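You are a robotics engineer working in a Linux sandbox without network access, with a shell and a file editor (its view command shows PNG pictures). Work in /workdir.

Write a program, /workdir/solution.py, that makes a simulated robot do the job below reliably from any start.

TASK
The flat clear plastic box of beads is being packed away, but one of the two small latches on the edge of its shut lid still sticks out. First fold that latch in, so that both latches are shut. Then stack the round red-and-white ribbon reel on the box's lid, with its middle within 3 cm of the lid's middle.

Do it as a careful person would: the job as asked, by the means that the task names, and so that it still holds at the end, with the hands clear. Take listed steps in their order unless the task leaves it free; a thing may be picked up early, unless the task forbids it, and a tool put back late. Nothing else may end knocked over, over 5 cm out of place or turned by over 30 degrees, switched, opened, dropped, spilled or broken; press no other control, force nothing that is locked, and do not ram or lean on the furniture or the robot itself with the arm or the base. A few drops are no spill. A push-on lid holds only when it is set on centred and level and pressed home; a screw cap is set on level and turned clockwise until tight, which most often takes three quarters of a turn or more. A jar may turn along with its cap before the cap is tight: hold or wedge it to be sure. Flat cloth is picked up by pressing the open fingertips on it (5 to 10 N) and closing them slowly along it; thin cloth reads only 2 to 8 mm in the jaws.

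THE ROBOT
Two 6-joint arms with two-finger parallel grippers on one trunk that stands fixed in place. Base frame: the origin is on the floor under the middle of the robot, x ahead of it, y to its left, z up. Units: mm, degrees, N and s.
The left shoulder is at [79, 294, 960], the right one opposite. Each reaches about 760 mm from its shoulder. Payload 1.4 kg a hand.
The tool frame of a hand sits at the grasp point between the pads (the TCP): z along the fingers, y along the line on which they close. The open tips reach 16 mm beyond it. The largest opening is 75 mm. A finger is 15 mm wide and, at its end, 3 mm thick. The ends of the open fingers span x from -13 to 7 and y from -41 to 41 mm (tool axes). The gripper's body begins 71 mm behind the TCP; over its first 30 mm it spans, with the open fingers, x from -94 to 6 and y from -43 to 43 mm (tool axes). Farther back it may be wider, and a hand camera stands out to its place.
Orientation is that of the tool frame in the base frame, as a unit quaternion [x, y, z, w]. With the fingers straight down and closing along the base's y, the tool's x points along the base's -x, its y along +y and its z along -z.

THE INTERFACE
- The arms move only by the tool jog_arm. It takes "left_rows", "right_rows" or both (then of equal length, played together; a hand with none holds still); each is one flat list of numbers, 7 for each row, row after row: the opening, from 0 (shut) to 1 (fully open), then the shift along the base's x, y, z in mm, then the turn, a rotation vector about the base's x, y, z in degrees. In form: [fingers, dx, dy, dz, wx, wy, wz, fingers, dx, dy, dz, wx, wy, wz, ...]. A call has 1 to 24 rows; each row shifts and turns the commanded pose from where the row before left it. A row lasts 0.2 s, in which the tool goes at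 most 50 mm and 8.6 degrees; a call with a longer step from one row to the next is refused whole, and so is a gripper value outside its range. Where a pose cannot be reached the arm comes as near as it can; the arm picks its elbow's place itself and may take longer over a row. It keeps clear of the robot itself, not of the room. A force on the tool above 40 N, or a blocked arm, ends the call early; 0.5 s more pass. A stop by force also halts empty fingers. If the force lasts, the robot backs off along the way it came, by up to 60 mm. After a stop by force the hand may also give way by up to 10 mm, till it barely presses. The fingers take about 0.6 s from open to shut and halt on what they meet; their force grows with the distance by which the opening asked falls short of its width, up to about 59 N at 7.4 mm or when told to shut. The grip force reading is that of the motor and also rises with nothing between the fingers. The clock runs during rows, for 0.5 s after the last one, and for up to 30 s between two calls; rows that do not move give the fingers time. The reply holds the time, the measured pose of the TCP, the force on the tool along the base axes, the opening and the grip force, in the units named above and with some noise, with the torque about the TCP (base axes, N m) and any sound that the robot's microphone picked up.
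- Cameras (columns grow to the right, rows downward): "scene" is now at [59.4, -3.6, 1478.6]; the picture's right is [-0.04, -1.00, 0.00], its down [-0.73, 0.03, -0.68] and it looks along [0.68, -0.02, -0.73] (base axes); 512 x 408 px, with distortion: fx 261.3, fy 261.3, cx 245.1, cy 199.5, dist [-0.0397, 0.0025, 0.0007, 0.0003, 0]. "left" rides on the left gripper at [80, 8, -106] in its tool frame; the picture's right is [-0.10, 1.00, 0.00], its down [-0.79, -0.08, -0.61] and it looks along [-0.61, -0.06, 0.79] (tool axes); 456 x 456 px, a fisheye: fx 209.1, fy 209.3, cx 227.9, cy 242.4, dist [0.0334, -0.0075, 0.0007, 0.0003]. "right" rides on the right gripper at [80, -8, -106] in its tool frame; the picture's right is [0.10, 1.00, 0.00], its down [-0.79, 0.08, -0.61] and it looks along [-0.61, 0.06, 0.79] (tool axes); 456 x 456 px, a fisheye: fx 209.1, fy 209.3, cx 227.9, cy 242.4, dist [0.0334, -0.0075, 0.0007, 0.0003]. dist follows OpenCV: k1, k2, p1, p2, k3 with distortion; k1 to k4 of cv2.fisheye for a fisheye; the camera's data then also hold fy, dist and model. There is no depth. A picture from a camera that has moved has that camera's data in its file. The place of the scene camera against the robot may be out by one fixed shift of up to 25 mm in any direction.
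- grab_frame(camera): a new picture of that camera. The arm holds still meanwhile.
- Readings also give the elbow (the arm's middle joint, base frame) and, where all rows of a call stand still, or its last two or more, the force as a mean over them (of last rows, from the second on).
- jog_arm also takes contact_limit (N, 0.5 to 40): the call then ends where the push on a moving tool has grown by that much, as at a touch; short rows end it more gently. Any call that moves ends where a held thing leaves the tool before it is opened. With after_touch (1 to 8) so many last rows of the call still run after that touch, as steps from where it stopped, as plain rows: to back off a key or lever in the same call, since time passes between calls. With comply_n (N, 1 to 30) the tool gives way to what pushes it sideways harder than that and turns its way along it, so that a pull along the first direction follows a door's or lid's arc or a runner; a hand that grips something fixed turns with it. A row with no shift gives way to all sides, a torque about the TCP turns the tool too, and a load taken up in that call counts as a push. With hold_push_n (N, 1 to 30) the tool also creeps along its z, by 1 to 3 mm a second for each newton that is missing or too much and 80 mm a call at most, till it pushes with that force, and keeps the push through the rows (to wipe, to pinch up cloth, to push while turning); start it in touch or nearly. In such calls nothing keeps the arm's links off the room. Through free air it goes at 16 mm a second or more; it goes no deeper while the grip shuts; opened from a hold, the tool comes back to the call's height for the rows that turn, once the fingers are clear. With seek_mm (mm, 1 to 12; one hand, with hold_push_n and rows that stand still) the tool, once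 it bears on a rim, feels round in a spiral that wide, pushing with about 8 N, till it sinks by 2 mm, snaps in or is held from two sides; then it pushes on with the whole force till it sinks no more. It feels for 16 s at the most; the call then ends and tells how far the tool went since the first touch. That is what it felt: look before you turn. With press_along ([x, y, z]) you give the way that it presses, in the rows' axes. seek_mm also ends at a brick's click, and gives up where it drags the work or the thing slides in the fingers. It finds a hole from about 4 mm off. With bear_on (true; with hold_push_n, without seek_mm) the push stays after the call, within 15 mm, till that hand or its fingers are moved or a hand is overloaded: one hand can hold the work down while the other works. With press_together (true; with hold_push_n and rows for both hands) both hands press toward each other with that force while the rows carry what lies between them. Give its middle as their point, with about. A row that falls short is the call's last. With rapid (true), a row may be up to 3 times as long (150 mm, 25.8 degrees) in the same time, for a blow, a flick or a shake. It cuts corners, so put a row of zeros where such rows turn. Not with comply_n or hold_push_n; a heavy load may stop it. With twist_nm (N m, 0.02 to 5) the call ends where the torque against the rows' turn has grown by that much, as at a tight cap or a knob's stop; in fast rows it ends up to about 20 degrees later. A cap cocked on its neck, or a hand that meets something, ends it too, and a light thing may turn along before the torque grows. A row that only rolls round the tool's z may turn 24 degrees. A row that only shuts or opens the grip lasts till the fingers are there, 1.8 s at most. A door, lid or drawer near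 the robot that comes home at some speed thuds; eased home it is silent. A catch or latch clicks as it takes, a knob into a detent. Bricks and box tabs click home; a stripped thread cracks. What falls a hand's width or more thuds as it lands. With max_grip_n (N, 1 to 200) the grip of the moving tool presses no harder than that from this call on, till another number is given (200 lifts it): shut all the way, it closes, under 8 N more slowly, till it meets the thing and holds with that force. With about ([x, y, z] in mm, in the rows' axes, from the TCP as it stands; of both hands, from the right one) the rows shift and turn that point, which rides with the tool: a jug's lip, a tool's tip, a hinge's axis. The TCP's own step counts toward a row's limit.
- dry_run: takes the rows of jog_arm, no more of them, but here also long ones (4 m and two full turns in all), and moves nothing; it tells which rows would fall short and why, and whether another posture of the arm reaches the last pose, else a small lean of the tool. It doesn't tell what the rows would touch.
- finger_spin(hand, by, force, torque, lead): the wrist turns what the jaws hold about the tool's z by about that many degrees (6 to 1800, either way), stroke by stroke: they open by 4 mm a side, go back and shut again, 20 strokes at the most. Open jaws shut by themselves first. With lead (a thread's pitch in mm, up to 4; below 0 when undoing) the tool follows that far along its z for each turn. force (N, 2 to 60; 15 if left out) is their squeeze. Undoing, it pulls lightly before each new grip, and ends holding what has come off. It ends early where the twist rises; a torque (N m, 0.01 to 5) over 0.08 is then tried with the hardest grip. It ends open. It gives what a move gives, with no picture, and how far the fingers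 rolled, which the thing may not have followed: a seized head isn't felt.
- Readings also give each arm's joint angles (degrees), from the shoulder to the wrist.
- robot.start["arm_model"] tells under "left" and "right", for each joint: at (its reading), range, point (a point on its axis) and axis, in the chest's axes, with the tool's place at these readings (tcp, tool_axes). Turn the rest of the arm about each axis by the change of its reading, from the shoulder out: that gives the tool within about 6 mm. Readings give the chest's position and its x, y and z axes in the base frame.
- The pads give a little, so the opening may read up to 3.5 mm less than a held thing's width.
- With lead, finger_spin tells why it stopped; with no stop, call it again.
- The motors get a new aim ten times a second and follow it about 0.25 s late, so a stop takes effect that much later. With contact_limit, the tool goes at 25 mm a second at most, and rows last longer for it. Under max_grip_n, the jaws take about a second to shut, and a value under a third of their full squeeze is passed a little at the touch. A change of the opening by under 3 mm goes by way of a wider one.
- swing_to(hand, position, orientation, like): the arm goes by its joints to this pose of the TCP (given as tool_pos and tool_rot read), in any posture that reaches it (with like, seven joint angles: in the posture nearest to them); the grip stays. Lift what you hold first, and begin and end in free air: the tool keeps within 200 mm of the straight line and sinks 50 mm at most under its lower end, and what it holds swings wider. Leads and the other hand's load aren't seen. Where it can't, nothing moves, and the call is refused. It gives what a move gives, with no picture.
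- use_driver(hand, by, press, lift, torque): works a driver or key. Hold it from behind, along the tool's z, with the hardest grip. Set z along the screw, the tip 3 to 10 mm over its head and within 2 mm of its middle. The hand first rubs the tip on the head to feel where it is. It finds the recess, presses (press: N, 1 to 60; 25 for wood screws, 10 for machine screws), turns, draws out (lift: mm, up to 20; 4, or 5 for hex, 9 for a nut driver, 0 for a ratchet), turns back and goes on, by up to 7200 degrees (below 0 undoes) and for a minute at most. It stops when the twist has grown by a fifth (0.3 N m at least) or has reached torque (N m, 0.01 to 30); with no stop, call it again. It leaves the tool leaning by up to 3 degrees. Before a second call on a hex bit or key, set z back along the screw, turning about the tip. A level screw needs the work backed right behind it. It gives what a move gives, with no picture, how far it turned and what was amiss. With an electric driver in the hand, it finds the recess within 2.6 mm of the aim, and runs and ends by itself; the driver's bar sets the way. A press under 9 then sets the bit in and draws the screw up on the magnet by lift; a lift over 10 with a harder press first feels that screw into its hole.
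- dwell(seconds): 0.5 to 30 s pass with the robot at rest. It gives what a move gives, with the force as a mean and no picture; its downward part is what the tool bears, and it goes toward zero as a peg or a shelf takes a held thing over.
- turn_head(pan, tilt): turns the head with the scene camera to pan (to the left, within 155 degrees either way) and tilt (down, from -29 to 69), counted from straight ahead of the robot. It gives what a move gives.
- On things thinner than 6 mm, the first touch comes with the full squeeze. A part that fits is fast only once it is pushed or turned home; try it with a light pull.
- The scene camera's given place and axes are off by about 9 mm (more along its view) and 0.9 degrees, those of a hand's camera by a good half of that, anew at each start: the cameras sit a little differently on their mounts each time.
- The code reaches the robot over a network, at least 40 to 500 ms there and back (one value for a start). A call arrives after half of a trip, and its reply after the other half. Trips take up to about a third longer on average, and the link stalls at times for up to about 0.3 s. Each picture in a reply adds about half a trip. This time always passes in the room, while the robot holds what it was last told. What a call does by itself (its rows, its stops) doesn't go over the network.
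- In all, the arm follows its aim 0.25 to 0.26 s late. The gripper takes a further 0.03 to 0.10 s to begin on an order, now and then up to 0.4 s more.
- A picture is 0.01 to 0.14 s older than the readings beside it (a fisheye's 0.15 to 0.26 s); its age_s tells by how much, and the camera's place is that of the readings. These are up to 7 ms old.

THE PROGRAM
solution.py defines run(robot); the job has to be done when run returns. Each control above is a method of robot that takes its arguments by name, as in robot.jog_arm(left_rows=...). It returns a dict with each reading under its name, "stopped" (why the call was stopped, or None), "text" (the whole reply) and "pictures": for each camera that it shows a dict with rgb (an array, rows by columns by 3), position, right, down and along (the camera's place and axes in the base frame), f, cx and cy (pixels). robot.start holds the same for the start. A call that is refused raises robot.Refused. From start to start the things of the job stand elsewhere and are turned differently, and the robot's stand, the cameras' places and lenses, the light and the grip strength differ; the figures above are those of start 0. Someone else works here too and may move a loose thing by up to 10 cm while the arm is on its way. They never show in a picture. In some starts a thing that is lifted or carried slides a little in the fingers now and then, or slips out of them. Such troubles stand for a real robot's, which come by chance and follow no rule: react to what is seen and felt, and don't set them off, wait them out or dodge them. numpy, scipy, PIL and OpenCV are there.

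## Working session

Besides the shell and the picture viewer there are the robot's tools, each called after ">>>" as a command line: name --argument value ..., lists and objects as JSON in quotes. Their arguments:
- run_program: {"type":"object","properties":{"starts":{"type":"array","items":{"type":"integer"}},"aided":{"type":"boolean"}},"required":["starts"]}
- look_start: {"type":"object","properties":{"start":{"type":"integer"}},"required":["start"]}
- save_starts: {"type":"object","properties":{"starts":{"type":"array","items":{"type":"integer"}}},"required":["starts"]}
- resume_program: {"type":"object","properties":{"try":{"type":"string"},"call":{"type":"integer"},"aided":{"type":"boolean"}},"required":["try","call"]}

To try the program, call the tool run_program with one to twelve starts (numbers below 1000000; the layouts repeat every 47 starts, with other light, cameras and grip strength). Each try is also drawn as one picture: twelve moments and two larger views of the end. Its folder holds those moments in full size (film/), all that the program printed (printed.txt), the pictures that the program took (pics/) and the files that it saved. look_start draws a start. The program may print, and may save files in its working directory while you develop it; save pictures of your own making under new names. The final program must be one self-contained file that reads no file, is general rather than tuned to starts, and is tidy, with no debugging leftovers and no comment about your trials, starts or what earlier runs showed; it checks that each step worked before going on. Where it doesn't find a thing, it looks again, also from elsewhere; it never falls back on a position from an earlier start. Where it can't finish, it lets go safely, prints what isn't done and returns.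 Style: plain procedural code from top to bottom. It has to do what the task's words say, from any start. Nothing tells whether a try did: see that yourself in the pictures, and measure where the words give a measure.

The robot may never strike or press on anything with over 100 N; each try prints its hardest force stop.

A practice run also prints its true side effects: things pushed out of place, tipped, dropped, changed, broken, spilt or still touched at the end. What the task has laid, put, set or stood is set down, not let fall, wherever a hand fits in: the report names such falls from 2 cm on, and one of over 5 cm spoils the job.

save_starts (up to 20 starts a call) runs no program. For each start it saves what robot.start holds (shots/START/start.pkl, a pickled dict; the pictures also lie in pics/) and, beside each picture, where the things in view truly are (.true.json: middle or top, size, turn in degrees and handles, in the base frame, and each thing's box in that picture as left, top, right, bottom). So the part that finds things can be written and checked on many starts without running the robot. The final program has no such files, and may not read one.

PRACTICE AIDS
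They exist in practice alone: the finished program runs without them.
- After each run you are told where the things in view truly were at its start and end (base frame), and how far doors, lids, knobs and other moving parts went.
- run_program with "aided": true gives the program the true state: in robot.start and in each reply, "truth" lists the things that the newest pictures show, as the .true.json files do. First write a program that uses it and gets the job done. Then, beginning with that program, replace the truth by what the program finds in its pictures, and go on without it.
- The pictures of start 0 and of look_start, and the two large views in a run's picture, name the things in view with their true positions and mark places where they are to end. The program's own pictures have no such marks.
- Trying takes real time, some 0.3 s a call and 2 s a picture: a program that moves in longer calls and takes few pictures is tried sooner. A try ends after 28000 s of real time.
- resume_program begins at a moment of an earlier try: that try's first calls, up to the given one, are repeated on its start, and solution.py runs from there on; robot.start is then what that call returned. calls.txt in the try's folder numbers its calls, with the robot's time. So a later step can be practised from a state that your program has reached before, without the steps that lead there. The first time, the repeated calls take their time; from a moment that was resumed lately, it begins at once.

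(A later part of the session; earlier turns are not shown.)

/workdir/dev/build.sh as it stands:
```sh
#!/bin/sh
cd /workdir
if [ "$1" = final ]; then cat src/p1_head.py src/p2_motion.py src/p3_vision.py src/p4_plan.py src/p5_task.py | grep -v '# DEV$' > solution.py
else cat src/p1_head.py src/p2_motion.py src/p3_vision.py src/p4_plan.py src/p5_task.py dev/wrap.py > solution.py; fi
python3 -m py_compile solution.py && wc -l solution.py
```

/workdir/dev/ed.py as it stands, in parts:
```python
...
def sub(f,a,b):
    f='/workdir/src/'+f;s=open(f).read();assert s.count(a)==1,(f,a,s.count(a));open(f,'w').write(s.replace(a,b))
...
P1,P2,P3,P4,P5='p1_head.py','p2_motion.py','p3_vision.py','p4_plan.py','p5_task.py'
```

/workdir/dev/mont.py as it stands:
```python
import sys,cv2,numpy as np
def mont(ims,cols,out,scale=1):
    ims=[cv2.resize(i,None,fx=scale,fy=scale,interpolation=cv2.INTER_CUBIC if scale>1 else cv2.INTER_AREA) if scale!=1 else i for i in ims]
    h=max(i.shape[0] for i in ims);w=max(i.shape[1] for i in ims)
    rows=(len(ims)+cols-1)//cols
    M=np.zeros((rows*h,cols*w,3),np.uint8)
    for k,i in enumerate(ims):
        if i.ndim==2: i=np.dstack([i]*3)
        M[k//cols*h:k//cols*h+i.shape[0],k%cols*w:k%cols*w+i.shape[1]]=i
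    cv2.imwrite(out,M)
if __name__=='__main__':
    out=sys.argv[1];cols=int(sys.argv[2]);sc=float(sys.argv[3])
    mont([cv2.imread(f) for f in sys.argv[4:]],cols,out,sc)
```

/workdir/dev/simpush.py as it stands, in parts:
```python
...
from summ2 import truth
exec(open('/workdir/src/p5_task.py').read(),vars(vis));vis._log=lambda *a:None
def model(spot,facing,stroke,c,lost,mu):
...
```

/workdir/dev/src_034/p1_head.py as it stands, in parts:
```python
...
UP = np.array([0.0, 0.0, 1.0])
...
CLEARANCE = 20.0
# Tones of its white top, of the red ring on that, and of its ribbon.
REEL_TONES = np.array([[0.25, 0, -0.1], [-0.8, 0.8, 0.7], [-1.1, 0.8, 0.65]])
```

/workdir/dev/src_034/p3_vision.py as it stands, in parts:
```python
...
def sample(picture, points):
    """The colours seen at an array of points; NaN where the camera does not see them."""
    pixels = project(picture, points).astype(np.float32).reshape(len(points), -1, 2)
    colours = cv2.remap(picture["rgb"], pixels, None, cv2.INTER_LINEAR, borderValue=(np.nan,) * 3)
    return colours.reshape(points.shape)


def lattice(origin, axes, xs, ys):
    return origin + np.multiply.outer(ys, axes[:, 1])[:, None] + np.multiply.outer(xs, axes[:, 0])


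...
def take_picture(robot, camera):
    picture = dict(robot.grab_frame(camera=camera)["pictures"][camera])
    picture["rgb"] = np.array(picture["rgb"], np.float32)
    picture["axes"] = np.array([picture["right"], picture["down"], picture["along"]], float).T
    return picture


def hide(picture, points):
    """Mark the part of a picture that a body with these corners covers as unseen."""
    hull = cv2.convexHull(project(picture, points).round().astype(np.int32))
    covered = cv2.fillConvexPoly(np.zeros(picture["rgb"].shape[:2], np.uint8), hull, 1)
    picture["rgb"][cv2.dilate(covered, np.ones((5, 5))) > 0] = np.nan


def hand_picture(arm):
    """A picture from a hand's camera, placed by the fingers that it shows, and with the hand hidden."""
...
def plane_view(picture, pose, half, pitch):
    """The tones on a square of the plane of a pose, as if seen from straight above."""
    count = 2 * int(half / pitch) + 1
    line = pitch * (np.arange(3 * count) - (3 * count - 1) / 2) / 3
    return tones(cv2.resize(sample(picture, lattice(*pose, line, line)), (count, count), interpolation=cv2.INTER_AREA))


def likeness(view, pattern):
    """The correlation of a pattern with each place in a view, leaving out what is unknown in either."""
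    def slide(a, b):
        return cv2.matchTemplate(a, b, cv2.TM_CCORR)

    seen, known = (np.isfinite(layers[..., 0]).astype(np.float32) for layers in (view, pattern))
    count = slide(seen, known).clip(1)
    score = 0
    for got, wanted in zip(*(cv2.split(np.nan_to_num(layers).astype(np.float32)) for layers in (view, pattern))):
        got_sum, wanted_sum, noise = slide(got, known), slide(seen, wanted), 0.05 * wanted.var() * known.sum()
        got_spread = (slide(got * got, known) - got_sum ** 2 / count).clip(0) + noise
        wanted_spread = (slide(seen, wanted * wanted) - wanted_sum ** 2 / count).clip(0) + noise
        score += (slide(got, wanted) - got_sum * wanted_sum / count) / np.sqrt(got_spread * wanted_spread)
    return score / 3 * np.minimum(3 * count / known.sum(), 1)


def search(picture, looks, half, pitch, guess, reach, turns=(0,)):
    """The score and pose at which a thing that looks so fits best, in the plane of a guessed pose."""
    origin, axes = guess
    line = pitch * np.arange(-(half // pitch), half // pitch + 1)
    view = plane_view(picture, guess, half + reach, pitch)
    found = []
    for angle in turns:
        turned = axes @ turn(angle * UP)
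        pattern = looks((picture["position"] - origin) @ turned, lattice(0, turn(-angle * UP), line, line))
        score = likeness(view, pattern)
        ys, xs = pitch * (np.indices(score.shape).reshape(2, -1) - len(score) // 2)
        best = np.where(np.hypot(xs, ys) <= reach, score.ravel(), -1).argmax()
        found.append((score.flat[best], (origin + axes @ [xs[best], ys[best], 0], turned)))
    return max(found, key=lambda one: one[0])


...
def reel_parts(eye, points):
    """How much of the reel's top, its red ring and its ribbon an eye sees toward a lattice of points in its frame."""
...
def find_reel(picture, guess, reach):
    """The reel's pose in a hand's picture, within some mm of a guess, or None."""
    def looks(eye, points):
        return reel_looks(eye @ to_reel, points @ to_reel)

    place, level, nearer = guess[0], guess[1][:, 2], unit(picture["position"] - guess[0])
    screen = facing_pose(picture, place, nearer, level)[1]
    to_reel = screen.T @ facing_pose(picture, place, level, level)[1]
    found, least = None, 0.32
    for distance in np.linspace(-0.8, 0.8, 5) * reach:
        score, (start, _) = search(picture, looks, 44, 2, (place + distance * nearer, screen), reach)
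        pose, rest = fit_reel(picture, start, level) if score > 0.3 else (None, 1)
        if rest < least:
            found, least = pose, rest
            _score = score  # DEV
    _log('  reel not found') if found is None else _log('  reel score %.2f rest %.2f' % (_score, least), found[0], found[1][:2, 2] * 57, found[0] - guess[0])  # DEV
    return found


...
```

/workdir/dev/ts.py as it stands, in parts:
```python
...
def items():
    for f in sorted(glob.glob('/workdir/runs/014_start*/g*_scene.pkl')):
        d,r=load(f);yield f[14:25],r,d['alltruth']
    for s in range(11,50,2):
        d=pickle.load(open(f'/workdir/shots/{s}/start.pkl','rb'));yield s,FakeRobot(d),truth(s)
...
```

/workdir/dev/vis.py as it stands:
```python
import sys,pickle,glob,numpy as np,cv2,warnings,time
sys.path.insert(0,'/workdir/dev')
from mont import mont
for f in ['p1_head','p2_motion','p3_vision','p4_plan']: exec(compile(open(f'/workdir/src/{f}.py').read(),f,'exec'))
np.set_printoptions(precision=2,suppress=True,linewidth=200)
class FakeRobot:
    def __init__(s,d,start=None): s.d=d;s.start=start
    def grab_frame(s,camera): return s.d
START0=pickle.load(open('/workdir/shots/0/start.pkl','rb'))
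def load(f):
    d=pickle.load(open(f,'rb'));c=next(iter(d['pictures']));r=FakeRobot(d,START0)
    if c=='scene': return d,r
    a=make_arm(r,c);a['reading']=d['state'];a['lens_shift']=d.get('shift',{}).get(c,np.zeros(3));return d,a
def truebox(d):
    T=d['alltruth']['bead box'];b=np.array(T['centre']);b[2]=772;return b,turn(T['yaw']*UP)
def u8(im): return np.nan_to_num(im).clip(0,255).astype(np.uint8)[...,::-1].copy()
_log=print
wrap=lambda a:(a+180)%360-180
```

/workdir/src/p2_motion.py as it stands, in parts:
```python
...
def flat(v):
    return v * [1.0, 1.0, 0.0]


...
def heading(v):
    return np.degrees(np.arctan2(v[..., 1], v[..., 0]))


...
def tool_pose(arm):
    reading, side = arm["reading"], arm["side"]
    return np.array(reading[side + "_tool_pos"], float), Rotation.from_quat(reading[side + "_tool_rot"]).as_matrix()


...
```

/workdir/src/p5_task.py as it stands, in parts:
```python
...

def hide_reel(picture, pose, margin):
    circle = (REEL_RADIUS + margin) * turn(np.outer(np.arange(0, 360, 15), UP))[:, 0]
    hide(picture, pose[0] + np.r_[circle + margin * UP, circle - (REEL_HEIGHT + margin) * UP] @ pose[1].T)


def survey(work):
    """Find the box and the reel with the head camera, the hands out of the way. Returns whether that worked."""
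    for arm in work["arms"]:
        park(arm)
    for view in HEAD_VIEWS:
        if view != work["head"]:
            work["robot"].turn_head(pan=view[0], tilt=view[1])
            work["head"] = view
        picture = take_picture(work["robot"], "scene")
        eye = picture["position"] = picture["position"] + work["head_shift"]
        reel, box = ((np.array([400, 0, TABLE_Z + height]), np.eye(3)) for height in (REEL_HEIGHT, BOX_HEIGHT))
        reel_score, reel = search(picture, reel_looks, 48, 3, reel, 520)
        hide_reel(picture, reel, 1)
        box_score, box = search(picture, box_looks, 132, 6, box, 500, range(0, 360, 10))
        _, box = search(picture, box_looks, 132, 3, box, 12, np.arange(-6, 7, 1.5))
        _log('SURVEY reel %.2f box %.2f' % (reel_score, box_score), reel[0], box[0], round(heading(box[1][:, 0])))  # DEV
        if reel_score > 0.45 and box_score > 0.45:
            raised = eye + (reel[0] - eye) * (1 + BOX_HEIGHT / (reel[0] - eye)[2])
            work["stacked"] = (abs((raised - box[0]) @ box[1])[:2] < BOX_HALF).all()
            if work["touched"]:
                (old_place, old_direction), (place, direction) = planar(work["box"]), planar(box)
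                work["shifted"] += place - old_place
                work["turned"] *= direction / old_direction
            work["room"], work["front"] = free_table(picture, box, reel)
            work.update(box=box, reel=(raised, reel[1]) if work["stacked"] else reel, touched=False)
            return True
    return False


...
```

>>> save_starts --starts '[440,441,442,443,444,445,446,447,448,449,450,451,452,453,454,455,456,457,458,459]'

```text
shots/440: start.pkl, pics/000_scene.true.json, pics/000_right.true.json, pics/000_left.true.json
shots/441: start.pkl, pics/000_scene.true.json, pics/000_right.true.json, pics/000_left.true.json
shots/442: start.pkl, pics/000_scene.true.json, pics/000_right.true.json, pics/000_left.true.json
shots/443: start.pkl, pics/000_scene.true.json, pics/000_right.true.json, pics/000_left.true.json
shots/444: start.pkl, pics/000_scene.true.json, pics/000_right.true.json, pics/000_left.true.json
shots/445: start.pkl, pics/000_scene.true.json, pics/000_right.true.json, pics/000_left.true.json
shots/446: start.pkl, pics/000_scene.true.json, pics/000_right.true.json, pics/000_left.true.json
shots/447: start.pkl, pics/000_scene.true.json, pics/000_right.true.json, pics/000_left.true.json
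shots/448: start.pkl, pics/000_scene.true.json, pics/000_right.true.json, pics/000_left.true.json
shots/449: start.pkl, pics/000_scene.true.json, pics/000_right.true.json, pics/000_left.true.json
shots/450: start.pkl, pics/000_scene.true.json, pics/000_right.true.json, pics/000_left.true.json
shots/451: start.pkl, pics/000_scene.true.json, pics/000_right.true.json, pics/000_left.true.json
shots/452: start.pkl, pics/000_scene.true.json, pics/000_right.true.json, pics/000_left.true.json
shots/453: start.pkl, pics/000_scene.true.json, pics/000_right.true.json, pics/000_left.true.json
shots/454: start.pkl, pics/000_scene.true.json, pics/000_right.true.json, pics/000_left.true.json
shots/455: start.pkl, pics/000_scene.true.json, pics/000_right.true.json, pics/000_left.true.json
shots/456: start.pkl, pics/000_scene.true.json, pics/000_right.true.json, pics/000_left.true.json
shots/457: start.pkl, pics/000_scene.true.json, pics/000_right.true.json, pics/000_left.true.json
shots/458: start.pkl, pics/000_scene.true.json, pics/000_right.true.json, pics/000_left.true.json
shots/459: start.pkl, pics/000_scene.true.json, pics/000_right.true.json, pics/000_left.true.json
```

```bash
cd /workdir/dev && nproc && cat > mkscene.py <<'E'
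from vis import *
import json,os
D=[];seen=set()
for f in sorted(glob.glob('/workdir/runs/0[1-9]*/g*scene.pkl')):
    d,r=load(f);T=d['alltruth']
    if 'ribbon reel' not in T or 'bead box' not in T or 'survey' not in d.get('who',''): continue
    c=np.array(T['ribbon reel']['centre']);k=(f.split('start')[1].split('/')[0],c[2]>770,T['ribbon reel'].get('tilt',0)>5)
    if k in seen: continue
    seen.add(k);p=take_picture(r,'scene');p['rgb']=p['rgb'].astype(np.uint8)
    D.append((f[14:-10],p,c,np.array(T['bead box']['centre']),T['bead box']['yaw']))
for f in sorted(glob.glob('/workdir/shots/*/start.pkl')):
    s=pickle.load(open(f,'rb'));j=json.load(open(os.path.dirname(f)+'/pics/000_scene.true.json'))
    T={t['name']:t for t in (j if isinstance(j,list) else j.get('things',j.get('truth')))}
    if 'ribbon reel' not in T: continue
    p=take_picture(FakeRobot(s),'scene');c=np.array(T['ribbon reel']['centre'])
    line=np.arange(-75,76,3.);v=sample(p,lattice(c,np.eye(3),line,line))
    if not (v.max(-1)<0.4*np.nanmedian(v[...,0])).mean()<0.004 or np.nanmedian(v[...,0])<90: continue
    p['rgb']=p['rgb'].astype(np.uint8);D.append((f[9:-10],p,c,None,None))
pickle.dump(D,open('scenes.pkl','wb'));print(len(D),sum(d[2][2]>770 for d in D),sum(d[3] is None for d in D))
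B={}
for f in sorted(glob.glob('/workdir/shots/*/start.pkl')):
    s=pickle.load(open(f,'rb'))
    for cam in ('scene','left','right'):
        p=take_picture(FakeRobot(s),cam);v=sample(p,lattice(np.array([680,0,750.]),np.eye(3),np.arange(-80,80,8),np.arange(-400,400,8))).reshape(-1,3)
        v=v[np.isfinite(v[:,0])];B.setdefault(cam,[]).append((*np.percentile(v,75,axis=0).round(),int(f.split('/')[3])))
for c in B: b=np.array(sorted(B[c],key=lambda x:x[1])).astype(int);print(c,len(b),b[[0,1,5,len(b)//2,-10,-5,-3,-2,-1]].tolist())
E
python3 mkscene.py; cat > tz2.py <<'E'
from vis import *
D=pickle.load(open('scenes.pkl','rb'));C={0:[],1:[]}
line=3*np.arange(-16,17)
for n,p,c,b,y in D:
    p=dict(p,rgb=p['rgb'].astype(np.float32))
    sr,reel=search(p,reel_looks,48,3,(flat(c)+766*UP,np.eye(3)),60)
    v=plane_view(p,reel,48,3);A=cv2.GaussianBlur(reel_parts(p['position']-reel[0],lattice(0,np.eye(3),line,line)),(0,0),1.3).reshape(-1,3)
    C[int(c[2]>770)].append(np.linalg.lstsq(np.c_[A,np.ones(len(A))],v.reshape(-1,3),rcond=None)[0][:3])
for k in C: print(k,np.percentile(C[k],[5,50,95],axis=0).transpose(1,0,2).reshape(3,-1))
E
python3 tz2.py
```

```text
2
149 72 4
scene 112 [[167, 147, 137, 425], [173, 149, 138, 453], [171, 153, 132, 449], [206, 187, 170, 433], [246, 223, 200, 6], [240, 236, 234, 23], [244, 237, 235, 452], [245, 243, 250, 41], [254, 245, 242, 414]]
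left 112 [[149, 129, 107, 425], [150, 132, 117, 404], [155, 143, 136, 44], [210, 184, 164, 419], [225, 214, 199, 409], [249, 224, 194, 19], [251, 225, 199, 41], [254, 230, 197, 435], [255, 249, 230, 8]]
right 112 [[137, 124, 117, 4], [153, 131, 107, 406], [159, 141, 121, 425], [201, 179, 163, 46], [228, 221, 209, 0], [250, 228, 199, 32], [255, 236, 202, 435], [254, 237, 213, 8], [254, 245, 209, 437]]
0 [[ 0.22 -0.09 -0.29  0.37 -0.04 -0.2   0.45 -0.01 -0.13]
 [-1.01  0.42  0.39 -0.81  0.61  0.55 -0.61  0.79  0.68]
 [-1.06  0.1  -0.73 -0.68  0.31 -0.04 -0.36  0.46  0.1 ]]
1 [[ 0.27 -0.1  -0.11  0.44 -0.06 -0.04  0.52 -0.02  0.03]
 [-0.93  0.48  0.39 -0.74  0.62  0.52 -0.58  0.78  0.68]
 [-1.9   0.28  0.32 -1.12  0.44  0.5  -0.7   0.68  0.65]]
```

```bash
cd /workdir/dev && cat > tz3.py <<'E'
import vis
from vis import *
D=pickle.load(open('scenes.pkl','rb'))
line=3*np.arange(-16,17)
opts={'old':[[0.25,0,-0.1],[-0.8,0.8,0.7],[-1.1,0.8,0.65]],
'a':[[0.37,-0.04,-0.17],[-0.8,0.58,0.5],[-0.8,0.33,0.1]],
'b':[[0.37,-0.04,-0.12],[-0.8,0.58,0.5],[-0.8,0.35,0.2]],
'c':[[0.35,-0.04,-0.15],[-0.8,0.6,0.55],[-0.8,0.4,0.25]],
'd':[[0.3,-0.02,-0.12],[-0.8,0.6,0.55],[-0.7,0.3,0.1]]}
R={k:[] for k in opts}
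o=np.array([400,0,766.])
for n,p,c,b,y in D:
    p=dict(p,rgb=p['rgb'].astype(np.float32)); eye=p['position']
    view=plane_view(p,(o,np.eye(3)),568,3);parts=reel_parts(eye-o,lattice(0,np.eye(3),line,line))
    c=c+[0,0,8];c=eye+(c-eye)*(766-eye[2])/(c-eye)[2]
    for k,t in opts.items():
        s=likeness(view,cv2.GaussianBlur(parts@np.array(t),(0,0),1.3));ys,xs=3*(np.indices(s.shape)-len(s)//2)
        d=np.hypot(xs+400-c[0],ys-c[1]);w=np.where((d>70)&(np.hypot(xs,ys)<=520),s,-1)
        R[k].append((round(float(s[d<50].max()),2),round(float(w.max()),2),n,int(c[2]*0+xs.flat[w.argmax()]+400),int(ys.flat[w.argmax()])))
on=np.array([d[2][2]>770 for d in D])
for k,r in R.items():
    a=np.array([x[:2] for x in r]);print(k,'table',np.percentile(a[~on,0],[0,5,50]),'lid',np.percentile(a[on,0],[0,5,50]),'other',np.percentile(a[:,1],[50,95,100]),'gap',(a[:,0]-a[:,1]).min().round(2),sorted(r)[:2],max(r,key=lambda x:x[1]))
E
time python3 tz3.py; cat treel.py
```

```text
old table [0.42 0.55 0.69] lid [0.5  0.56 0.67] other [0.36 0.38 0.39] gap 0.05 [(0.42, 0.37, '035_start196/g006', 685, -342), (0.43, 0.36, '035_start207/g006', 679, -369)] (0.64, 0.39, '016_start1/g006', 751, -312)
a table [0.62 0.68 0.81] lid [0.4  0.56 0.64] other [0.5  0.54 0.55] gap -0.08 [(0.4, 0.48, '028_start177/g028', 727, -402), (0.44, 0.52, '029_start153/g030', 694, -417)] (0.81, 0.55, '016_start1/g006', 754, -312)
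b table [0.55 0.64 0.78] lid [0.43 0.6  0.69] other [0.44 0.48 0.5 ] gap 0.01 [(0.43, 0.42, '028_start177/g028', 727, -402), (0.48, 0.46, '029_start153/g030', 694, -417)] (0.76, 0.5, '016_start1/g006', 754, -312)
c table [0.57 0.66 0.8 ] lid [0.43 0.59 0.67] other [0.46 0.5  0.52] gap -0.01 [(0.43, 0.44, '028_start177/g028', 727, -402), (0.48, 0.48, '029_start153/g030', 694, -417)] (0.78, 0.52, '016_start1/g006', 754, -312)
d table [0.51 0.63 0.76] lid [0.46 0.58 0.68] other [0.43 0.46 0.48] gap 0.05 [(0.46, 0.41, '028_start177/g028', 727, -402), (0.51, 0.44, '029_start153/g030', 694, -417)] (0.73, 0.48, '016_start1/g006', 754, -312)
import vis
from vis import *
vis._log=lambda *a:L.append(a)
src=open('/workdir/src/p3_vision.py').read();i=src.index('def find_reel');src=src[i:src.index('\n\n\ndef ',i)]
old='redness = sample(picture, points) @ [1, -1.5, 0.5]'
fs={'cur':find_reel}
if old in src:
    exec(src.replace(old,'red, green, blue = np.moveaxis(sample(picture, points), -1, 0)\n    redness = (red - 1.1 * np.maximum(1.5 * green - 0.5 * blue, blue)).clip(0)').replace('def find_reel','def f2'),vis.__dict__);fs['new']=vis.f2
rng=np.random.default_rng(0)
for f in sorted(glob.glob('/workdir/runs/0[1-9]*/g*t.pkl')):
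    if f[14:17]<sys.argv[1]: continue
    d,a=load(f);w=d['who'];o=a['reading'][a['side']+'_opening']
    if 'reel' not in w or 60<o<73.5 or 'ribbon reel' not in d['alltruth']: continue
    t,R=tool_pose(a);c=np.array(d['alltruth']['ribbon reel']['centre'])+8*UP
    if np.linalg.norm(flat(t-c))>55: continue
    a['clarity']=1;p=hand_picture(a);low=t[2]-c[2]<50;g=(c+rng.normal(0,3 if low else 8,3)+4*UP,np.eye(3));out=[]
    for k,fn in fs.items():
        L=[];r=fn(p,g,25 if low else 54);out+=[L[-1][0][7:],'None' if r is None else (r[0]-c).round(1),'' if r is None else (r[1][:2,2]*57).round()]
    print(f[14:-4],'L' if low else 'H','%.0f'%np.degrees(np.arccos(-R[2,2])),*out)
real	0m36.142s
user	0m34.654s
sys	0m3.368s
```

```bash
cd /workdir/dev && cat > tz3.py <<'E'
import vis
from vis import *
D=pickle.load(open('scenes.pkl','rb'))
line=3*np.arange(-16,17)
opts={'old':[[0.25,0,-0.1],[-0.8,0.8,0.7],[-1.1,0.8,0.65]],
'b':[[0.37,-0.05,-0.12],[-0.8,0.58,0.5],[-0.8,0.35,0.2]],
'e':[[0.37,-0.08,-0.12],[-0.8,0.6,0.5],[-0.8,0.3,0.2]]}
W={'111':(1,1,1),'121':(1,2,1),'131':(1,3,1),'161':(1,6,1),'010':(0,1,0),'geo':None}
R={}
o=np.array([400,0,766.])
for n,p,c,b,y in D:
    p=dict(p,rgb=p['rgb'].astype(np.float32)); eye=p['position']
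    view=plane_view(p,(o,np.eye(3)),568,3);parts=reel_parts(eye-o,lattice(0,np.eye(3),line,line))
    c=c+[0,0,8];c=eye+(c-eye)*(766-eye[2])/(c-eye)[2]
    for k,t in opts.items():
        pat=cv2.GaussianBlur(parts@np.array(t),(0,0),1.3)
        ch=np.stack([3*likeness(view[...,[i]],pat[...,[i]]) for i in range(3)],-1);ys,xs=3*(np.indices(ch.shape[:2])-len(ch)//2)
        d=np.hypot(xs+400-c[0],ys-c[1])
        for wk,w in W.items():
            s=ch@np.array(w)/sum(w) if w else np.cbrt(ch.clip(0).prod(-1))
            w=np.where((d>70)&(np.hypot(xs,ys)<=520),s,-1)
            R.setdefault(k+' '+wk,[]).append((round(float(s[d<50].max()),2),round(float(w.max()),2),n,int(xs.flat[w.argmax()]+400),int(ys.flat[w.argmax()])))
on=np.array([d[2][2]>770 for d in D])
for k,r in R.items():
    a=np.array([x[:2] for x in r]);print(k,'table',np.percentile(a[~on,0],[0,5,50]),'lid',np.percentile(a[on,0],[0,5,50]),'other',np.percentile(a[:,1],[50,95,100]),'gap',(a[:,0]-a[:,1]).min().round(2),sorted(r)[0][2],max(r,key=lambda x:x[1])[2:])
E
time python3 tz3.py
```

```text
old 111 table [0.42 0.55 0.69] lid [0.5  0.56 0.67] other [0.36 0.38 0.39] gap 0.05 035_start196/g006 ('016_start1/g006', 751, -312)
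old 121 table [0.46 0.59 0.72] lid [0.54 0.57 0.7 ] other [0.29 0.32 0.32] gap 0.16 035_start196/g006 ('016_start1/g006', 754, -315)
old 131 table [0.48 0.62 0.74] lid [0.55 0.58 0.71] other [0.26 0.28 0.29] gap 0.23 035_start196/g006 ('035_start193/g006', 898, -135)
old 161 table [0.51 0.66 0.78] lid [0.55 0.59 0.72] other [0.26 0.28 0.29] gap 0.23 035_start196/g006 ('035_start193/g006', 898, -138)
old 010 table [0.56 0.72 0.83] lid [0.54 0.6  0.76] other [0.38 0.39 0.41] gap 0.16 035_start208/g044 ('shots/46', 787, -234)
old geo table [0.35 0.53 0.68] lid [0.49 0.56 0.67] other [0.26 0.31 0.33] gap 0.08 035_start207/g006 ('035_start218/g006', 724, -345)
b 111 table [0.55 0.64 0.79] lid [0.43 0.6  0.7 ] other [0.44 0.49 0.51] gap 0.01 028_start177/g028 ('035_start196/g006', 685, -342)
b 121 table [0.57 0.67 0.8 ] lid [0.48 0.62 0.72] other [0.36 0.42 0.44] gap 0.13 028_start177/g028 ('016_start1/g006', 754, -312)
b 131 table [0.59 0.69 0.81] lid [0.51 0.63 0.74] other [0.33 0.39 0.41] gap 0.19 028_start177/g028 ('016_start1/g006', 754, -312)
b 161 table [0.61 0.71 0.84] lid [0.55 0.64 0.77] other [0.32 0.34 0.37] gap 0.27 028_start177/g028 ('024_start174/g046', 685, -402)
b 010 table [0.64 0.75 0.87] lid [0.62 0.67 0.81] other [0.31 0.35 0.36] gap 0.3 035_start208/g044 ('027_start168/g006', 829, -195)
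b geo table [0.55 0.63 0.78] lid [0.4  0.59 0.69] other [0.34 0.44 0.47] gap 0.07 028_start177/g028 ('016_start1/g006', 754, -312)
e 111 table [0.56 0.65 0.78] lid [0.42 0.6  0.69] other [0.43 0.5  0.54] gap 0.0 028_start177/g028 ('035_start196/g006', 685, -342)
e 121 table [0.59 0.68 0.8 ] lid [0.46 0.63 0.72] other [0.36 0.45 0.49] gap 0.1 028_start177/g028 ('035_start196/g006', 685, -342)
e 131 table [0.6  0.69 0.81] lid [0.48 0.64 0.74] other [0.35 0.43 0.46] gap 0.14 028_start177/g028 ('024_start174/g006', 685, -402)
e 161 table [0.63 0.71 0.83] lid [0.52 0.66 0.77] other [0.35 0.39 0.43] gap 0.21 028_start177/g028 ('024_start174/g006', 685, -402)
e 010 table [0.67 0.74 0.86] lid [0.58 0.67 0.81] other [0.35 0.38 0.4 ] gap 0.3 028_start177/g028 ('027_start168/g006', 829, -195)
e geo table [0.55 0.64 0.78] lid [0.39 0.59 0.69] other [0.35 0.48 0.52] gap 0.03 028_start177/g028 ('035_start196/g006', 685, -342)
real	0m35.064s
user	0m33.397s
sys	0m3.568s
```

```bash
cd /workdir/dev && python3 - <<'E'
from ed import *
sub(P1,'''# Tones of its white top, of the red ring on that, and of its ribbon.
REEL_TONES = np.array([[0.25, 0, -0.1], [-0.8, 0.8, 0.7], [-1.1, 0.8, 0.65]])
''','''# Tones of its white top, of the red ring on that, and of its ribbon, and how much each tone tells.
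REEL_TONES = np.array([[0.37, -0.05, -0.12], [-0.8, 0.58, 0.5], [-0.8, 0.35, 0.2]])
REEL_WEIGHTS = 1, 12, 1
''')
sub(P3,'def likeness(view, pattern):','def likeness(view, pattern, weights):')
sub(P3,'''    score = 0
    for got''','''    scores = []
    for got''')
sub(P3,'''        score += (slide(got, wanted) - got_sum * wanted_sum / count) / np.sqrt(got_spread * wanted_spread)
    return score / 3 * np''','''        scores.append((slide(got, wanted) - got_sum * wanted_sum / count) / np.sqrt(got_spread * wanted_spread))
    return np.average(scores, 0, weights) * np''')
sub(P3,'guess, reach, turns=(0,)):','guess, reach, turns=(0,), weights=None):')
sub(P3,'likeness(view, pattern)\n','likeness(view, pattern, weights)\n')
sub(P3,'''        score, (start, _) = search(picture, looks, 44, 2, (place + distance * nearer, screen), reach)
''','''        plane = place + distance * nearer, screen
        score, (start, _) = search(picture, looks, 44, 2, plane, reach, weights=REEL_WEIGHTS)
''')
sub(P5,'reel_looks, 48, 3, reel, 520)','reel_looks, 48, 3, reel, 520, weights=REEL_WEIGHTS)')
E
cat > tz4.py <<'E'
import vis
from vis import *
src=open('/workdir/src/p5_task.py').read();i=src.index('def hide_reel');exec(src[i:src.index('\n\n\ndef ',i)])
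D=pickle.load(open('scenes.pkl','rb'));R=[]
for n,p,c,b,y in D:
    if b is None: continue
    p=dict(p,rgb=p['rgb'].astype(np.float32))
    sr,reel=search(p,reel_looks,48,3,(np.array([400,0,766.]),np.eye(3)),520,weights=REEL_WEIGHTS)
    hide_reel(p,reel,1);g=(np.array([400,0,773.]),np.eye(3))
    s,box=search(p,box_looks,132,6,g,500,range(0,360,10))
    f,_=search(p,box_looks,132,6,box,20,[170,180,190])
    s2,box=search(p,box_looks,132,3,box,12,np.arange(-6,7,1.5))
    f2,_=search(p,box_looks,132,3,box,12,180+np.arange(-3,4,1.5))
    hide(p,box[0]+np.array([[x,y,0] for x in(-110,110) for y in(-80,80)])@box[1].T)
    o,_=search(p,box_looks,132,6,g,500,range(0,360,10))
    R.append((sr,s,s-f,s2,s2-f2,o,np.linalg.norm(flat(box[0]-b)),abs(wrap(heading(box[1][:,0])-y)),c[2]>770,n))
a=np.array([r[:-1] for r in R],float)
for k,nm in enumerate('reel box flipgap fine flipgap2 other err yaw'.split()):
    i=np.argsort(a[:,k]);print(nm,np.percentile(a[a[:,8]==0,k],[0,5,50,100]),np.percentile(a[a[:,8]==1,k],[0,5,50,100]),R[i[0]][-1],R[i[1]][-1],R[i[-1]][-1])
E
time python3 tz4.py
```

```text
reel [0.62 0.77 0.85 0.92] [0.58 0.65 0.78 0.87] 028_start177/g028 029_start153/g030 025_start156/g006
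box [0.56 0.59 0.68 0.77] [0.47 0.53 0.62 0.75] 027_start182/g040 024_start172/g100 026_start158/g006
flipgap [0.27 0.35 0.45 0.51] [0.19 0.26 0.38 0.53] 016_start8/g141 016_start6/g050 029_start153/g030
fine [0.55 0.58 0.67 0.76] [0.48 0.53 0.62 0.74] 027_start182/g040 035_start222/g133 035_start209/g006
flipgap2 [0.3  0.4  0.5  0.55] [0.24 0.28 0.39 0.55] 016_start8/g141 035_start218/g089 024_start187/g006
other [0.36 0.38 0.41 0.46] [0.37 0.38 0.41 0.46] 026_start165/g006 026_start165/g061 023_start113/g006
err [ 2.62  4.12 17.2  43.83] [ 2.26  4.81 18.07 45.02] 035_start201/g043 022_start39/g006 024_start166/g070
yaw [0. 0. 1. 4.] [ 0.  0.  1. 14.] 016_start6/g050 016_start6/g006 028_start182/g027
real	2m34.074s
user	2m31.385s
sys	0m5.696s
```

```bash
cd /workdir/dev && cat > treel2.py <<'E'
import vis
from vis import *
L=[];vis._log=lambda *a:L.append(a)
old={}
for f in ['p1_head','p2_motion','p3_vision']: exec(open(f'/workdir/dev/src_034/{f}.py').read(),old)
old['_log']=vis._log
rng=np.random.default_rng(0);n=0;S=[]
for f in sorted(glob.glob('/workdir/runs/0[1-9]*/g*t.pkl')):
    if f[14:17]<sys.argv[1] or f[14:17] in('032','033'): continue
    d,a=load(f);w=d['who'];o=a['reading'][a['side']+'_opening']
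    if 'reel' not in w or 'view_box' in w or 60<o<73.5 or 'ribbon reel' not in d['alltruth']: continue
    t,R=tool_pose(a);c=np.array(d['alltruth']['ribbon reel']['centre'])+8*UP
    if np.linalg.norm(flat(t-c))>55: continue
    a['clarity']=1;p=hand_picture(a);low=t[2]-c[2]<50;g=(c+rng.normal(0,3 if low else 8,3)+4*UP,np.eye(3));out=[];rs=[]
    for fn in old['find_reel'],find_reel:
        r=fn(p,g,25 if low else 54);rs.append(r);out+=[L[-1][0][7:],'None' if r is None else (r[0]-c).round(1)]
    n+=1
    if rs[1] is not None: S.append(float(L[-1][0].split()[2]))
    if None in rs or np.linalg.norm(rs[0][0]-rs[1][0])>1.5: print(f[14:-4],'L' if low else 'H',*out)
print(n,np.percentile(S,[0,5,50]))
E
time timeout 570 python3 treel2.py 025; grep -n -A22 '^def find_reel' ../src/p3_vision.py | grep DEV
```

```text
253-            _score = score  # DEV
254-    _log('  reel not found') if found is None else _log('  reel score %.2f rest %.2f' % (_score, least), found[0], found[1][:2, 2] * 57, found[0] - guess[0])  # DEV
real	9m30.012s
user	9m24.926s
sys	0m4.660s
```

```bash
cd /workdir/dev && (OMP_NUM_THREADS=1 OPENBLAS_NUM_THREADS=1 nohup python3 -u treel2.py 025 > /tmp/treel2.out 2>&1 &) ; cd .. && dev/build.sh
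```

```text
1106 solution.py
```

>>> run_program --starts '[196,8,435,437,414,452,425,404]' --aided true

```text
start 196: the program ran to its end; ended at 242 s after 109 calls; force stops 0; side effects: none; picture: runs/039_start196/film.png
truly, at the start (base frame, mm): bead box middle [573.0, 190.0, 760.0], turned -108.0 degrees; bead box lid middle [572.0, 190.0, 772.0], turned to -0.0 degrees (shut 0.0, open 184.0)
truly, at the end (base frame, mm): left bead box latch middle [649.0, 217.0, 767.0], turned to -0.0 degrees (shut 0.0, open 70.0); ribbon reel middle [576.0, 200.0, 781.0], turned -82.0 degrees; bead box middle [570.0, 191.0, 760.0], turned -110.0 degrees; bead box lid middle [569.0, 192.0, 772.0], turned to -0.0 degrees (shut 0.0, open 184.0); elastic cord hank middle [635.0, 251.0, 755.0], turned -85.0 degrees
truly, parts that move: bead box lid turns from 0 (shut) to 184 (open) degrees: -0 at the start, -0 to 0.2 on the way, -0 at the end; left bead box latch turns from 0 (shut) to 70 (open) degrees: 70 at the start, -0 to 70 on the way, -0 at the end; right bead box latch turns from 0 (shut) to 70 (open) degrees: -0 at the start, -0 to -0 on the way, -0 at the end; glue pot switch turns from 12 (shut) to -12 (open) degrees: 12 at the start, 12 to 12 on the way, 12 at the end; felt flower turns from 0 (shut) to 55 (open) degrees: 0.2 at the start, 0.2 to 0.2 on the way, 0.2 at the end; crackle bead turns from 0 (shut) to 55 (open) degrees: -0 at the start, -0 to -0 on the way, -0 at the end; kitchen scale tare button slides from 0 (shut) to 2 (open) mm: -0 at the start, -0 to -0 on the way, -0 at the end

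start 8: the program ran to its end; ended at 249 s after 102 calls; force stops 0; side effects: none; picture: runs/039_start8/film.png
truly, at the start (base frame, mm): ribbon reel middle [673.0, -75.0, 758.0], turned -105.0 degrees; bead box middle [572.0, 190.0, 760.0], turned -108.0 degrees; bead box lid middle [572.0, 190.0, 772.0], turned to -0.0 degrees (shut 0.0, open 184.0)
truly, at the end (base frame, mm): left bead box latch middle [653.0, 219.0, 767.0], turned to -0.0 degrees (shut 0.0, open 70.0); ribbon reel middle [579.0, 195.0, 781.0], turned -83.0 degrees; bead box middle [576.0, 187.0, 760.0], turned -105.0 degrees; bead box lid middle [575.0, 188.0, 772.0], turned to -0.0 degrees (shut 0.0, open 184.0); elastic cord hank middle [636.0, 253.0, 755.0], turned -80.0 degrees
truly, parts that move: bead box lid turns from 0 (shut) to 184 (open) degrees: -0 at the start, -0 to -0 on the way, -0 at the end; left bead box latch turns from 0 (shut) to 70 (open) degrees: 70 at the start, -0 to 70 on the way, -0 at the end; right bead box latch turns from 0 (shut) to 70 (open) degrees: -0 at the start, -0 to -0 on the way, -0 at the end; felt flower turns from 0 (shut) to 55 (open) degrees: 0.2 at the start, 0.2 to 0.2 on the way, 0.2 at the end; kitchen scale tare button slides from 0 (shut) to 2 (open) mm: -0 at the start, -0 to -0 on the way, -0 at the end; glue pot switch turns from 12 (shut) to -12 (open) degrees: 12 at the start, 12 to 12 on the way, 12 at the end; winder crank turns from 0 (shut) to 360 (open) degrees: 0 at the start, 0 to 0 on the way, 0 at the end; winder spool turns from 0 (shut) to 360 (open) degrees: 0 at the start, 0 to 0 on the way, 0 at the end

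start 435: the program ran to its end; ended at 104 s after 45 calls; force stops 0; side effects: none; picture: runs/039_start435/film.png
truly, at the start (base frame, mm): left bead box latch middle [434.0, 76.0, 772.0], turned to 70.0 degrees (shut 0.0, open 70.0); ribbon reel middle [507.0, -287.0, 758.0], turned 47.0 degrees; bead box middle [515.0, 50.0, 760.0], turned 36.0 degrees; elastic cord hank middle [428.0, 38.0, 755.0], turned 61.0 degrees; bead box lid middle [516.0, 49.0, 772.0], turned to -0.0 degrees (shut 0.0, open 184.0)
truly, at the end (base frame, mm): left bead box latch middle [435.0, 73.0, 767.0], turned to -0.0 degrees (shut 0.0, open 70.0); ribbon reel middle [520.0, 50.0, 781.0], turned 82.0 degrees; bead box middle [515.0, 50.0, 760.0], turned 36.0 degrees; right bead box latch middle [517.0, 133.0, 767.0], turned to -0.0 degrees (shut 0.0, open 70.0); winder crank middle [604.0, 695.0, 802.0], turned to 0.0 degrees (shut 0.0, open 360.0); elastic cord hank middle [428.0, 37.0, 755.0], turned 61.0 degrees
truly, parts that move: left bead box latch turns from 0 (shut) to 70 (open) degrees: 70 at the start, -0 to 70 on the way, -0 at the end; bead box lid turns from 0 (shut) to 184 (open) degrees: -0 at the start, -0 to -0 on the way, -0 at the end; winder crank turns from 0 (shut) to 360 (open) degrees: 0 at the start, 0 to 0 on the way, 0 at the end; right bead box latch turns from 0 (shut) to 70 (open) degrees: -0 at the start, -0 to -0 on the way, -0 at the end; kitchen scale tare button slides from 0 (shut) to 2 (open) mm: -0 at the start, -0 to -0 on the way, -0 at the end

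start 437: the program ran to its end; ended at 80 s after 43 calls; force stops 0; side effects: none; picture: runs/039_start437/film.png
truly, at the start (base frame, mm): ribbon reel middle [625.0, -308.0, 758.0], turned -42.0 degrees; bead box middle [616.0, -25.0, 760.0], turned -158.0 degrees; bead box lid middle [616.0, -24.0, 772.0], turned to -0.0 degrees (shut 0.0, open 184.0)
truly, at the end (base frame, mm): ribbon reel middle [622.0, -15.0, 781.0], turned -11.0 degrees; bead box middle [616.0, -25.0, 760.0], turned -158.0 degrees
truly, parts that move: bead box lid turns from 0 (shut) to 184 (open) degrees: -0 at the start, -0 to -0 on the way, -0 at the end; left bead box latch turns from 0 (shut) to 70 (open) degrees: 70 at the start, -0 to 70 on the way, -0 at the end; right bead box latch turns from 0 (shut) to 70 (open) degrees: -0 at the start, -0 to -0 on the way, -0 at the end; die press lever turns from 0 (shut) to 36 (open) degrees: -0 at the start, -0 to -0 on the way, -0 at the end

start 414: the program ran to its end; ended at 216 s after 90 calls; force stops 0; side effects: none; picture: runs/039_start414/film.png
truly, at the start (base frame, mm): ribbon reel middle [613.0, -162.0, 758.0], turned 125.0 degrees; bead box middle [647.0, 56.0, 760.0], turned -58.0 degrees; bead box lid middle [647.0, 56.0, 772.0], turned to -0.0 degrees (shut 0.0, open 184.0)
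truly, at the end (base frame, mm): left bead box latch middle [663.0, 137.0, 767.0], turned to -0.0 degrees (shut 0.0, open 70.0); ribbon reel middle [640.0, 62.0, 781.0], turned 143.0 degrees; bead box middle [635.0, 59.0, 760.0], turned -57.0 degrees
truly, parts that move: bead box lid turns from 0 (shut) to 184 (open) degrees: -0 at the start, -0 to -0 on the way, -0 at the end; left bead box latch turns from 0 (shut) to 70 (open) degrees: 70 at the start, 0 to 70 on the way, -0 at the end; right bead box latch turns from 0 (shut) to 70 (open) degrees: -0 at the start, -0 to -0 on the way, -0 at the end; felt flower turns from 0 (shut) to 55 (open) degrees: 0.2 at the start, 0.2 to 0.2 on the way, 0.2 at the end; felt flower turns from 0 (shut) to 55 (open) degrees: 0 at the start, 0 to 0 on the way, 0 at the end; kitchen scale tare button slides from 0 (shut) to 2 (open) mm: -0 at the start, -0 to -0 on the way, -0 at the end; glue pot switch turns from 12 (shut) to -12 (open) degrees: 12 at the start, 12 to 12 on the way, 12 at the end; felt flower turns from 0 (shut) to 55 (open) degrees: 0.2 at the start, 0.2 to 0.2 on the way, 0.2 at the end

start 452: the program ran to its end; ended at 153 s after 68 calls; force stops 0; side effects: none; picture: runs/039_start452/film.png
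truly, at the start (base frame, mm): ribbon reel middle [723.0, -195.0, 758.0], turned -12.0 degrees; bead box middle [540.0, 165.0, 760.0], turned -132.0 degrees; bead box lid middle [539.0, 166.0, 772.0], turned to -0.0 degrees (shut 0.0, open 184.0)
truly, at the end (base frame, mm): left bead box latch middle [634.0, 167.0, 767.0], turned to -0.0 degrees (shut 0.0, open 70.0); ribbon reel middle [553.0, 178.0, 781.0], turned 24.0 degrees; bead box middle [550.0, 172.0, 760.0], turned -130.0 degrees; bead box lid middle [550.0, 172.0, 772.0], turned to -0.0 degrees (shut 0.0, open 184.0); elastic cord hank middle [632.0, 204.0, 755.0], turned -106.0 degrees
truly, parts that move: bead box lid turns from 0 (shut) to 184 (open) degrees: -0 at the start, -0 to 0.2 on the way, -0 at the end; left bead box latch turns from 0 (shut) to 70 (open) degrees: 70 at the start, -0 to 70 on the way, -0 at the end; right bead box latch turns from 0 (shut) to 70 (open) degrees: -0 at the start, -0 to -0 on the way, -0 at the end; kitchen scale tare button slides from 0 (shut) to 2 (open) mm: -0 at the start, -0 to -0 on the way, -0 at the end

start 425: the program ran to its end; ended at 113 s after 56 calls; force stops 0; side effects: none; picture: runs/039_start425/film.png
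truly, at the start (base frame, mm): left bead box latch middle [406.0, 121.0, 772.0], turned to 70.0 degrees (shut 0.0, open 70.0); ribbon reel middle [480.0, -111.0, 758.0], turned 126.0 degrees; bead box middle [492.0, 131.0, 760.0], turned 61.0 degrees; elastic cord hank middle [418.0, 84.0, 755.0], turned 85.0 degrees; bead box lid middle [492.0, 131.0, 772.0], turned to -0.0 degrees (shut 0.0, open 184.0)
truly, at the end (base frame, mm): ribbon reel middle [495.0, 134.0, 781.0], turned 148.0 degrees; bead box middle [492.0, 131.0, 760.0], turned 61.0 degrees; bead box lid middle [492.0, 131.0, 772.0], turned to -0.0 degrees (shut 0.0, open 184.0); elastic cord hank middle [418.0, 84.0, 755.0], turned 85.0 degrees
truly, parts that move: left bead box latch turns from 0 (shut) to 70 (open) degrees: 70 at the start, 0 to 70 on the way, 0 at the end; bead box lid turns from 0 (shut) to 184 (open) degrees: -0 at the start, -0 to -0 on the way, -0 at the end; right bead box latch turns from 0 (shut) to 70 (open) degrees: -0 at the start, -0 to -0 on the way, -0 at the end

start 404: the program ran to its end; ended at 108 s after 46 calls; force stops 0; side effects: none; picture: runs/039_start404/film.png
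truly, at the start (base frame, mm): ribbon reel middle [537.0, -242.0, 758.0], turned 23.0 degrees; bead box middle [609.0, 79.0, 760.0], turned 178.0 degrees; bead box lid middle [609.0, 80.0, 772.0], turned to -0.0 degrees (shut 0.0, open 184.0)
truly, at the end (base frame, mm): left bead box latch middle [657.0, 12.0, 767.0], turned to 0.0 degrees (shut 0.0, open 70.0); ribbon reel middle [612.0, 88.0, 781.0], turned 51.0 degrees; bead box middle [609.0, 79.0, 760.0], turned 178.0 degrees; tailor's chalk middle [661.0, -368.0, 753.0], turned -70.0 degrees; index card middle [680.0, 350.0, 751.0], turned -85.0 degrees
truly, parts that move: bead box lid turns from 0 (shut) to 184 (open) degrees: -0 at the start, -0 to -0 on the way, -0 at the end; winder crank turns from 0 (shut) to 360 (open) degrees: 0 at the start, 0 to 0 on the way, 0 at the end; left bead box latch turns from 0 (shut) to 70 (open) degrees: 70 at the start, 0 to 70 on the way, 0 at the end; right bead box latch turns from 0 (shut) to 70 (open) degrees: -0 at the start, -0 to -0 on the way, -0 at the end; felt flower turns from 0 (shut) to 55 (open) degrees: 0.2 at the start, 0.2 to 0.2 on the way, 0.2 at the end
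```

```bash
cd /workdir; cp -r src dev/src_039; dev/lg.sh runs/039_* | sed 's/S(\.[6-9][0-9],\.\(5[3-9]\|[6-9][0-9]\)) /S /g'; cat /tmp/treel2.out | cut -c1-200
```

```text
039_start196 lens0.58 lens0.64 S L[12.  6.5] PUSH-87 Al oh-3 S PUSH-87 Al oh-7 S Ar oh-4 click@-0,5,-9/5 S L[5.5 6. ] D(-85-112j) -22 PUSH-87 Al oh-3 b.53,1.00 S D(-50-42j) -13 PUSH-62 Al oh-3 S D(-24+4j) -10 PUSH-42 Ar oh-4 S S L[6.5 7.5] ST c30r c24/50 grip70.7 b.49,0.96 down4 S ON(-7,-8) 
039_start404 lens0.69 lens0.65 S L[13.  6.5] Ar oh-12 click@-1,6,-9/5 S L[6.5 6.5] ST c13r c11/51 grip70.8 down0 S ON(-2,-6) 
039_start414 lens0.67 lens0.78 S L[12.5 5. ] PUSH-62 Al oh12 S Al oh-7 click@-0,1,-12/2 S L[5. 5.5] D(-20-24j) 17 PUSH-27 Ar oh-0 b.47,1.00 S D(-34-9j) 10 PUSH-42 Al oh-5 S S L[6. 5.5] ST c14r c11/49 grip70.6 NOBOX down7 S ON(-6,-6) 
039_start425 lens0.76 lens0.70 S L[13.5 5.5] Ar oh-4 click@1,7,-10/5 S L[6. 5.5] ST c4l c3/30 NOREEL S ST c5r c5/37 grip70.8 down-4 S ON(2,-6) 
039_start435 lens0.76 lens0.69 S L[12.5 5.5] Ar oh-5 click@0,5,-12/5 S L[6.5 5.5] ST c2r c2/30 grip70.7 down-1 S ON(-2,-4) 
039_start437 lens0.59 lens0.34 S L[12. 5.] Ar oh-4 click@-0,6,-12/5 S L[6. 6.] ST c5r c6/39 grip70.9 down2 S ON(-5,-7) 
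039_start452 lens0.51 lens0.27 S L[11.5 6. ] PUSH-62 Ar oh-3 S Al oh-2 click@-0,5,-11/5 S L[6. 6.5] D(-18+29j) -17 PUSH-62 Al oh-3 S S L[6. 6.] ST c23r r(.59,.05) c17/51 grip70.9 b.51,1.00 down2 S ON(-5,-5) 
039_start8 lens0.69 lens0.65 S L[11.5 8. ] PUSH-87 Al oh30 S PUSH-62 Ar oh-5 S Al oh-5 click@-1,5,-13/5 S L[5.5 6. ] D(-59+66j) -33 PUSH-87 Al oh-4 S D(-18+33j) -13 PUSH-42 Al oh-4 S D(-29+5j) -6 PUSH-42 Al oh-4 S S L[7.5 7.5] ST c35r c29/50 grip70.4 b.54,0.92 down5 S ON(-5,-6) 
028_start177/g039_right L not found None not found None
028_start181/g038_right L not found None not found None
029_start182/g078_right H score 0.43 rest 0.05 [-5.3  1.8  6.8] score 0.44 rest 0.04 [-5.1  3.6  5.1]
232 [0.38 0.55 0.79]
```

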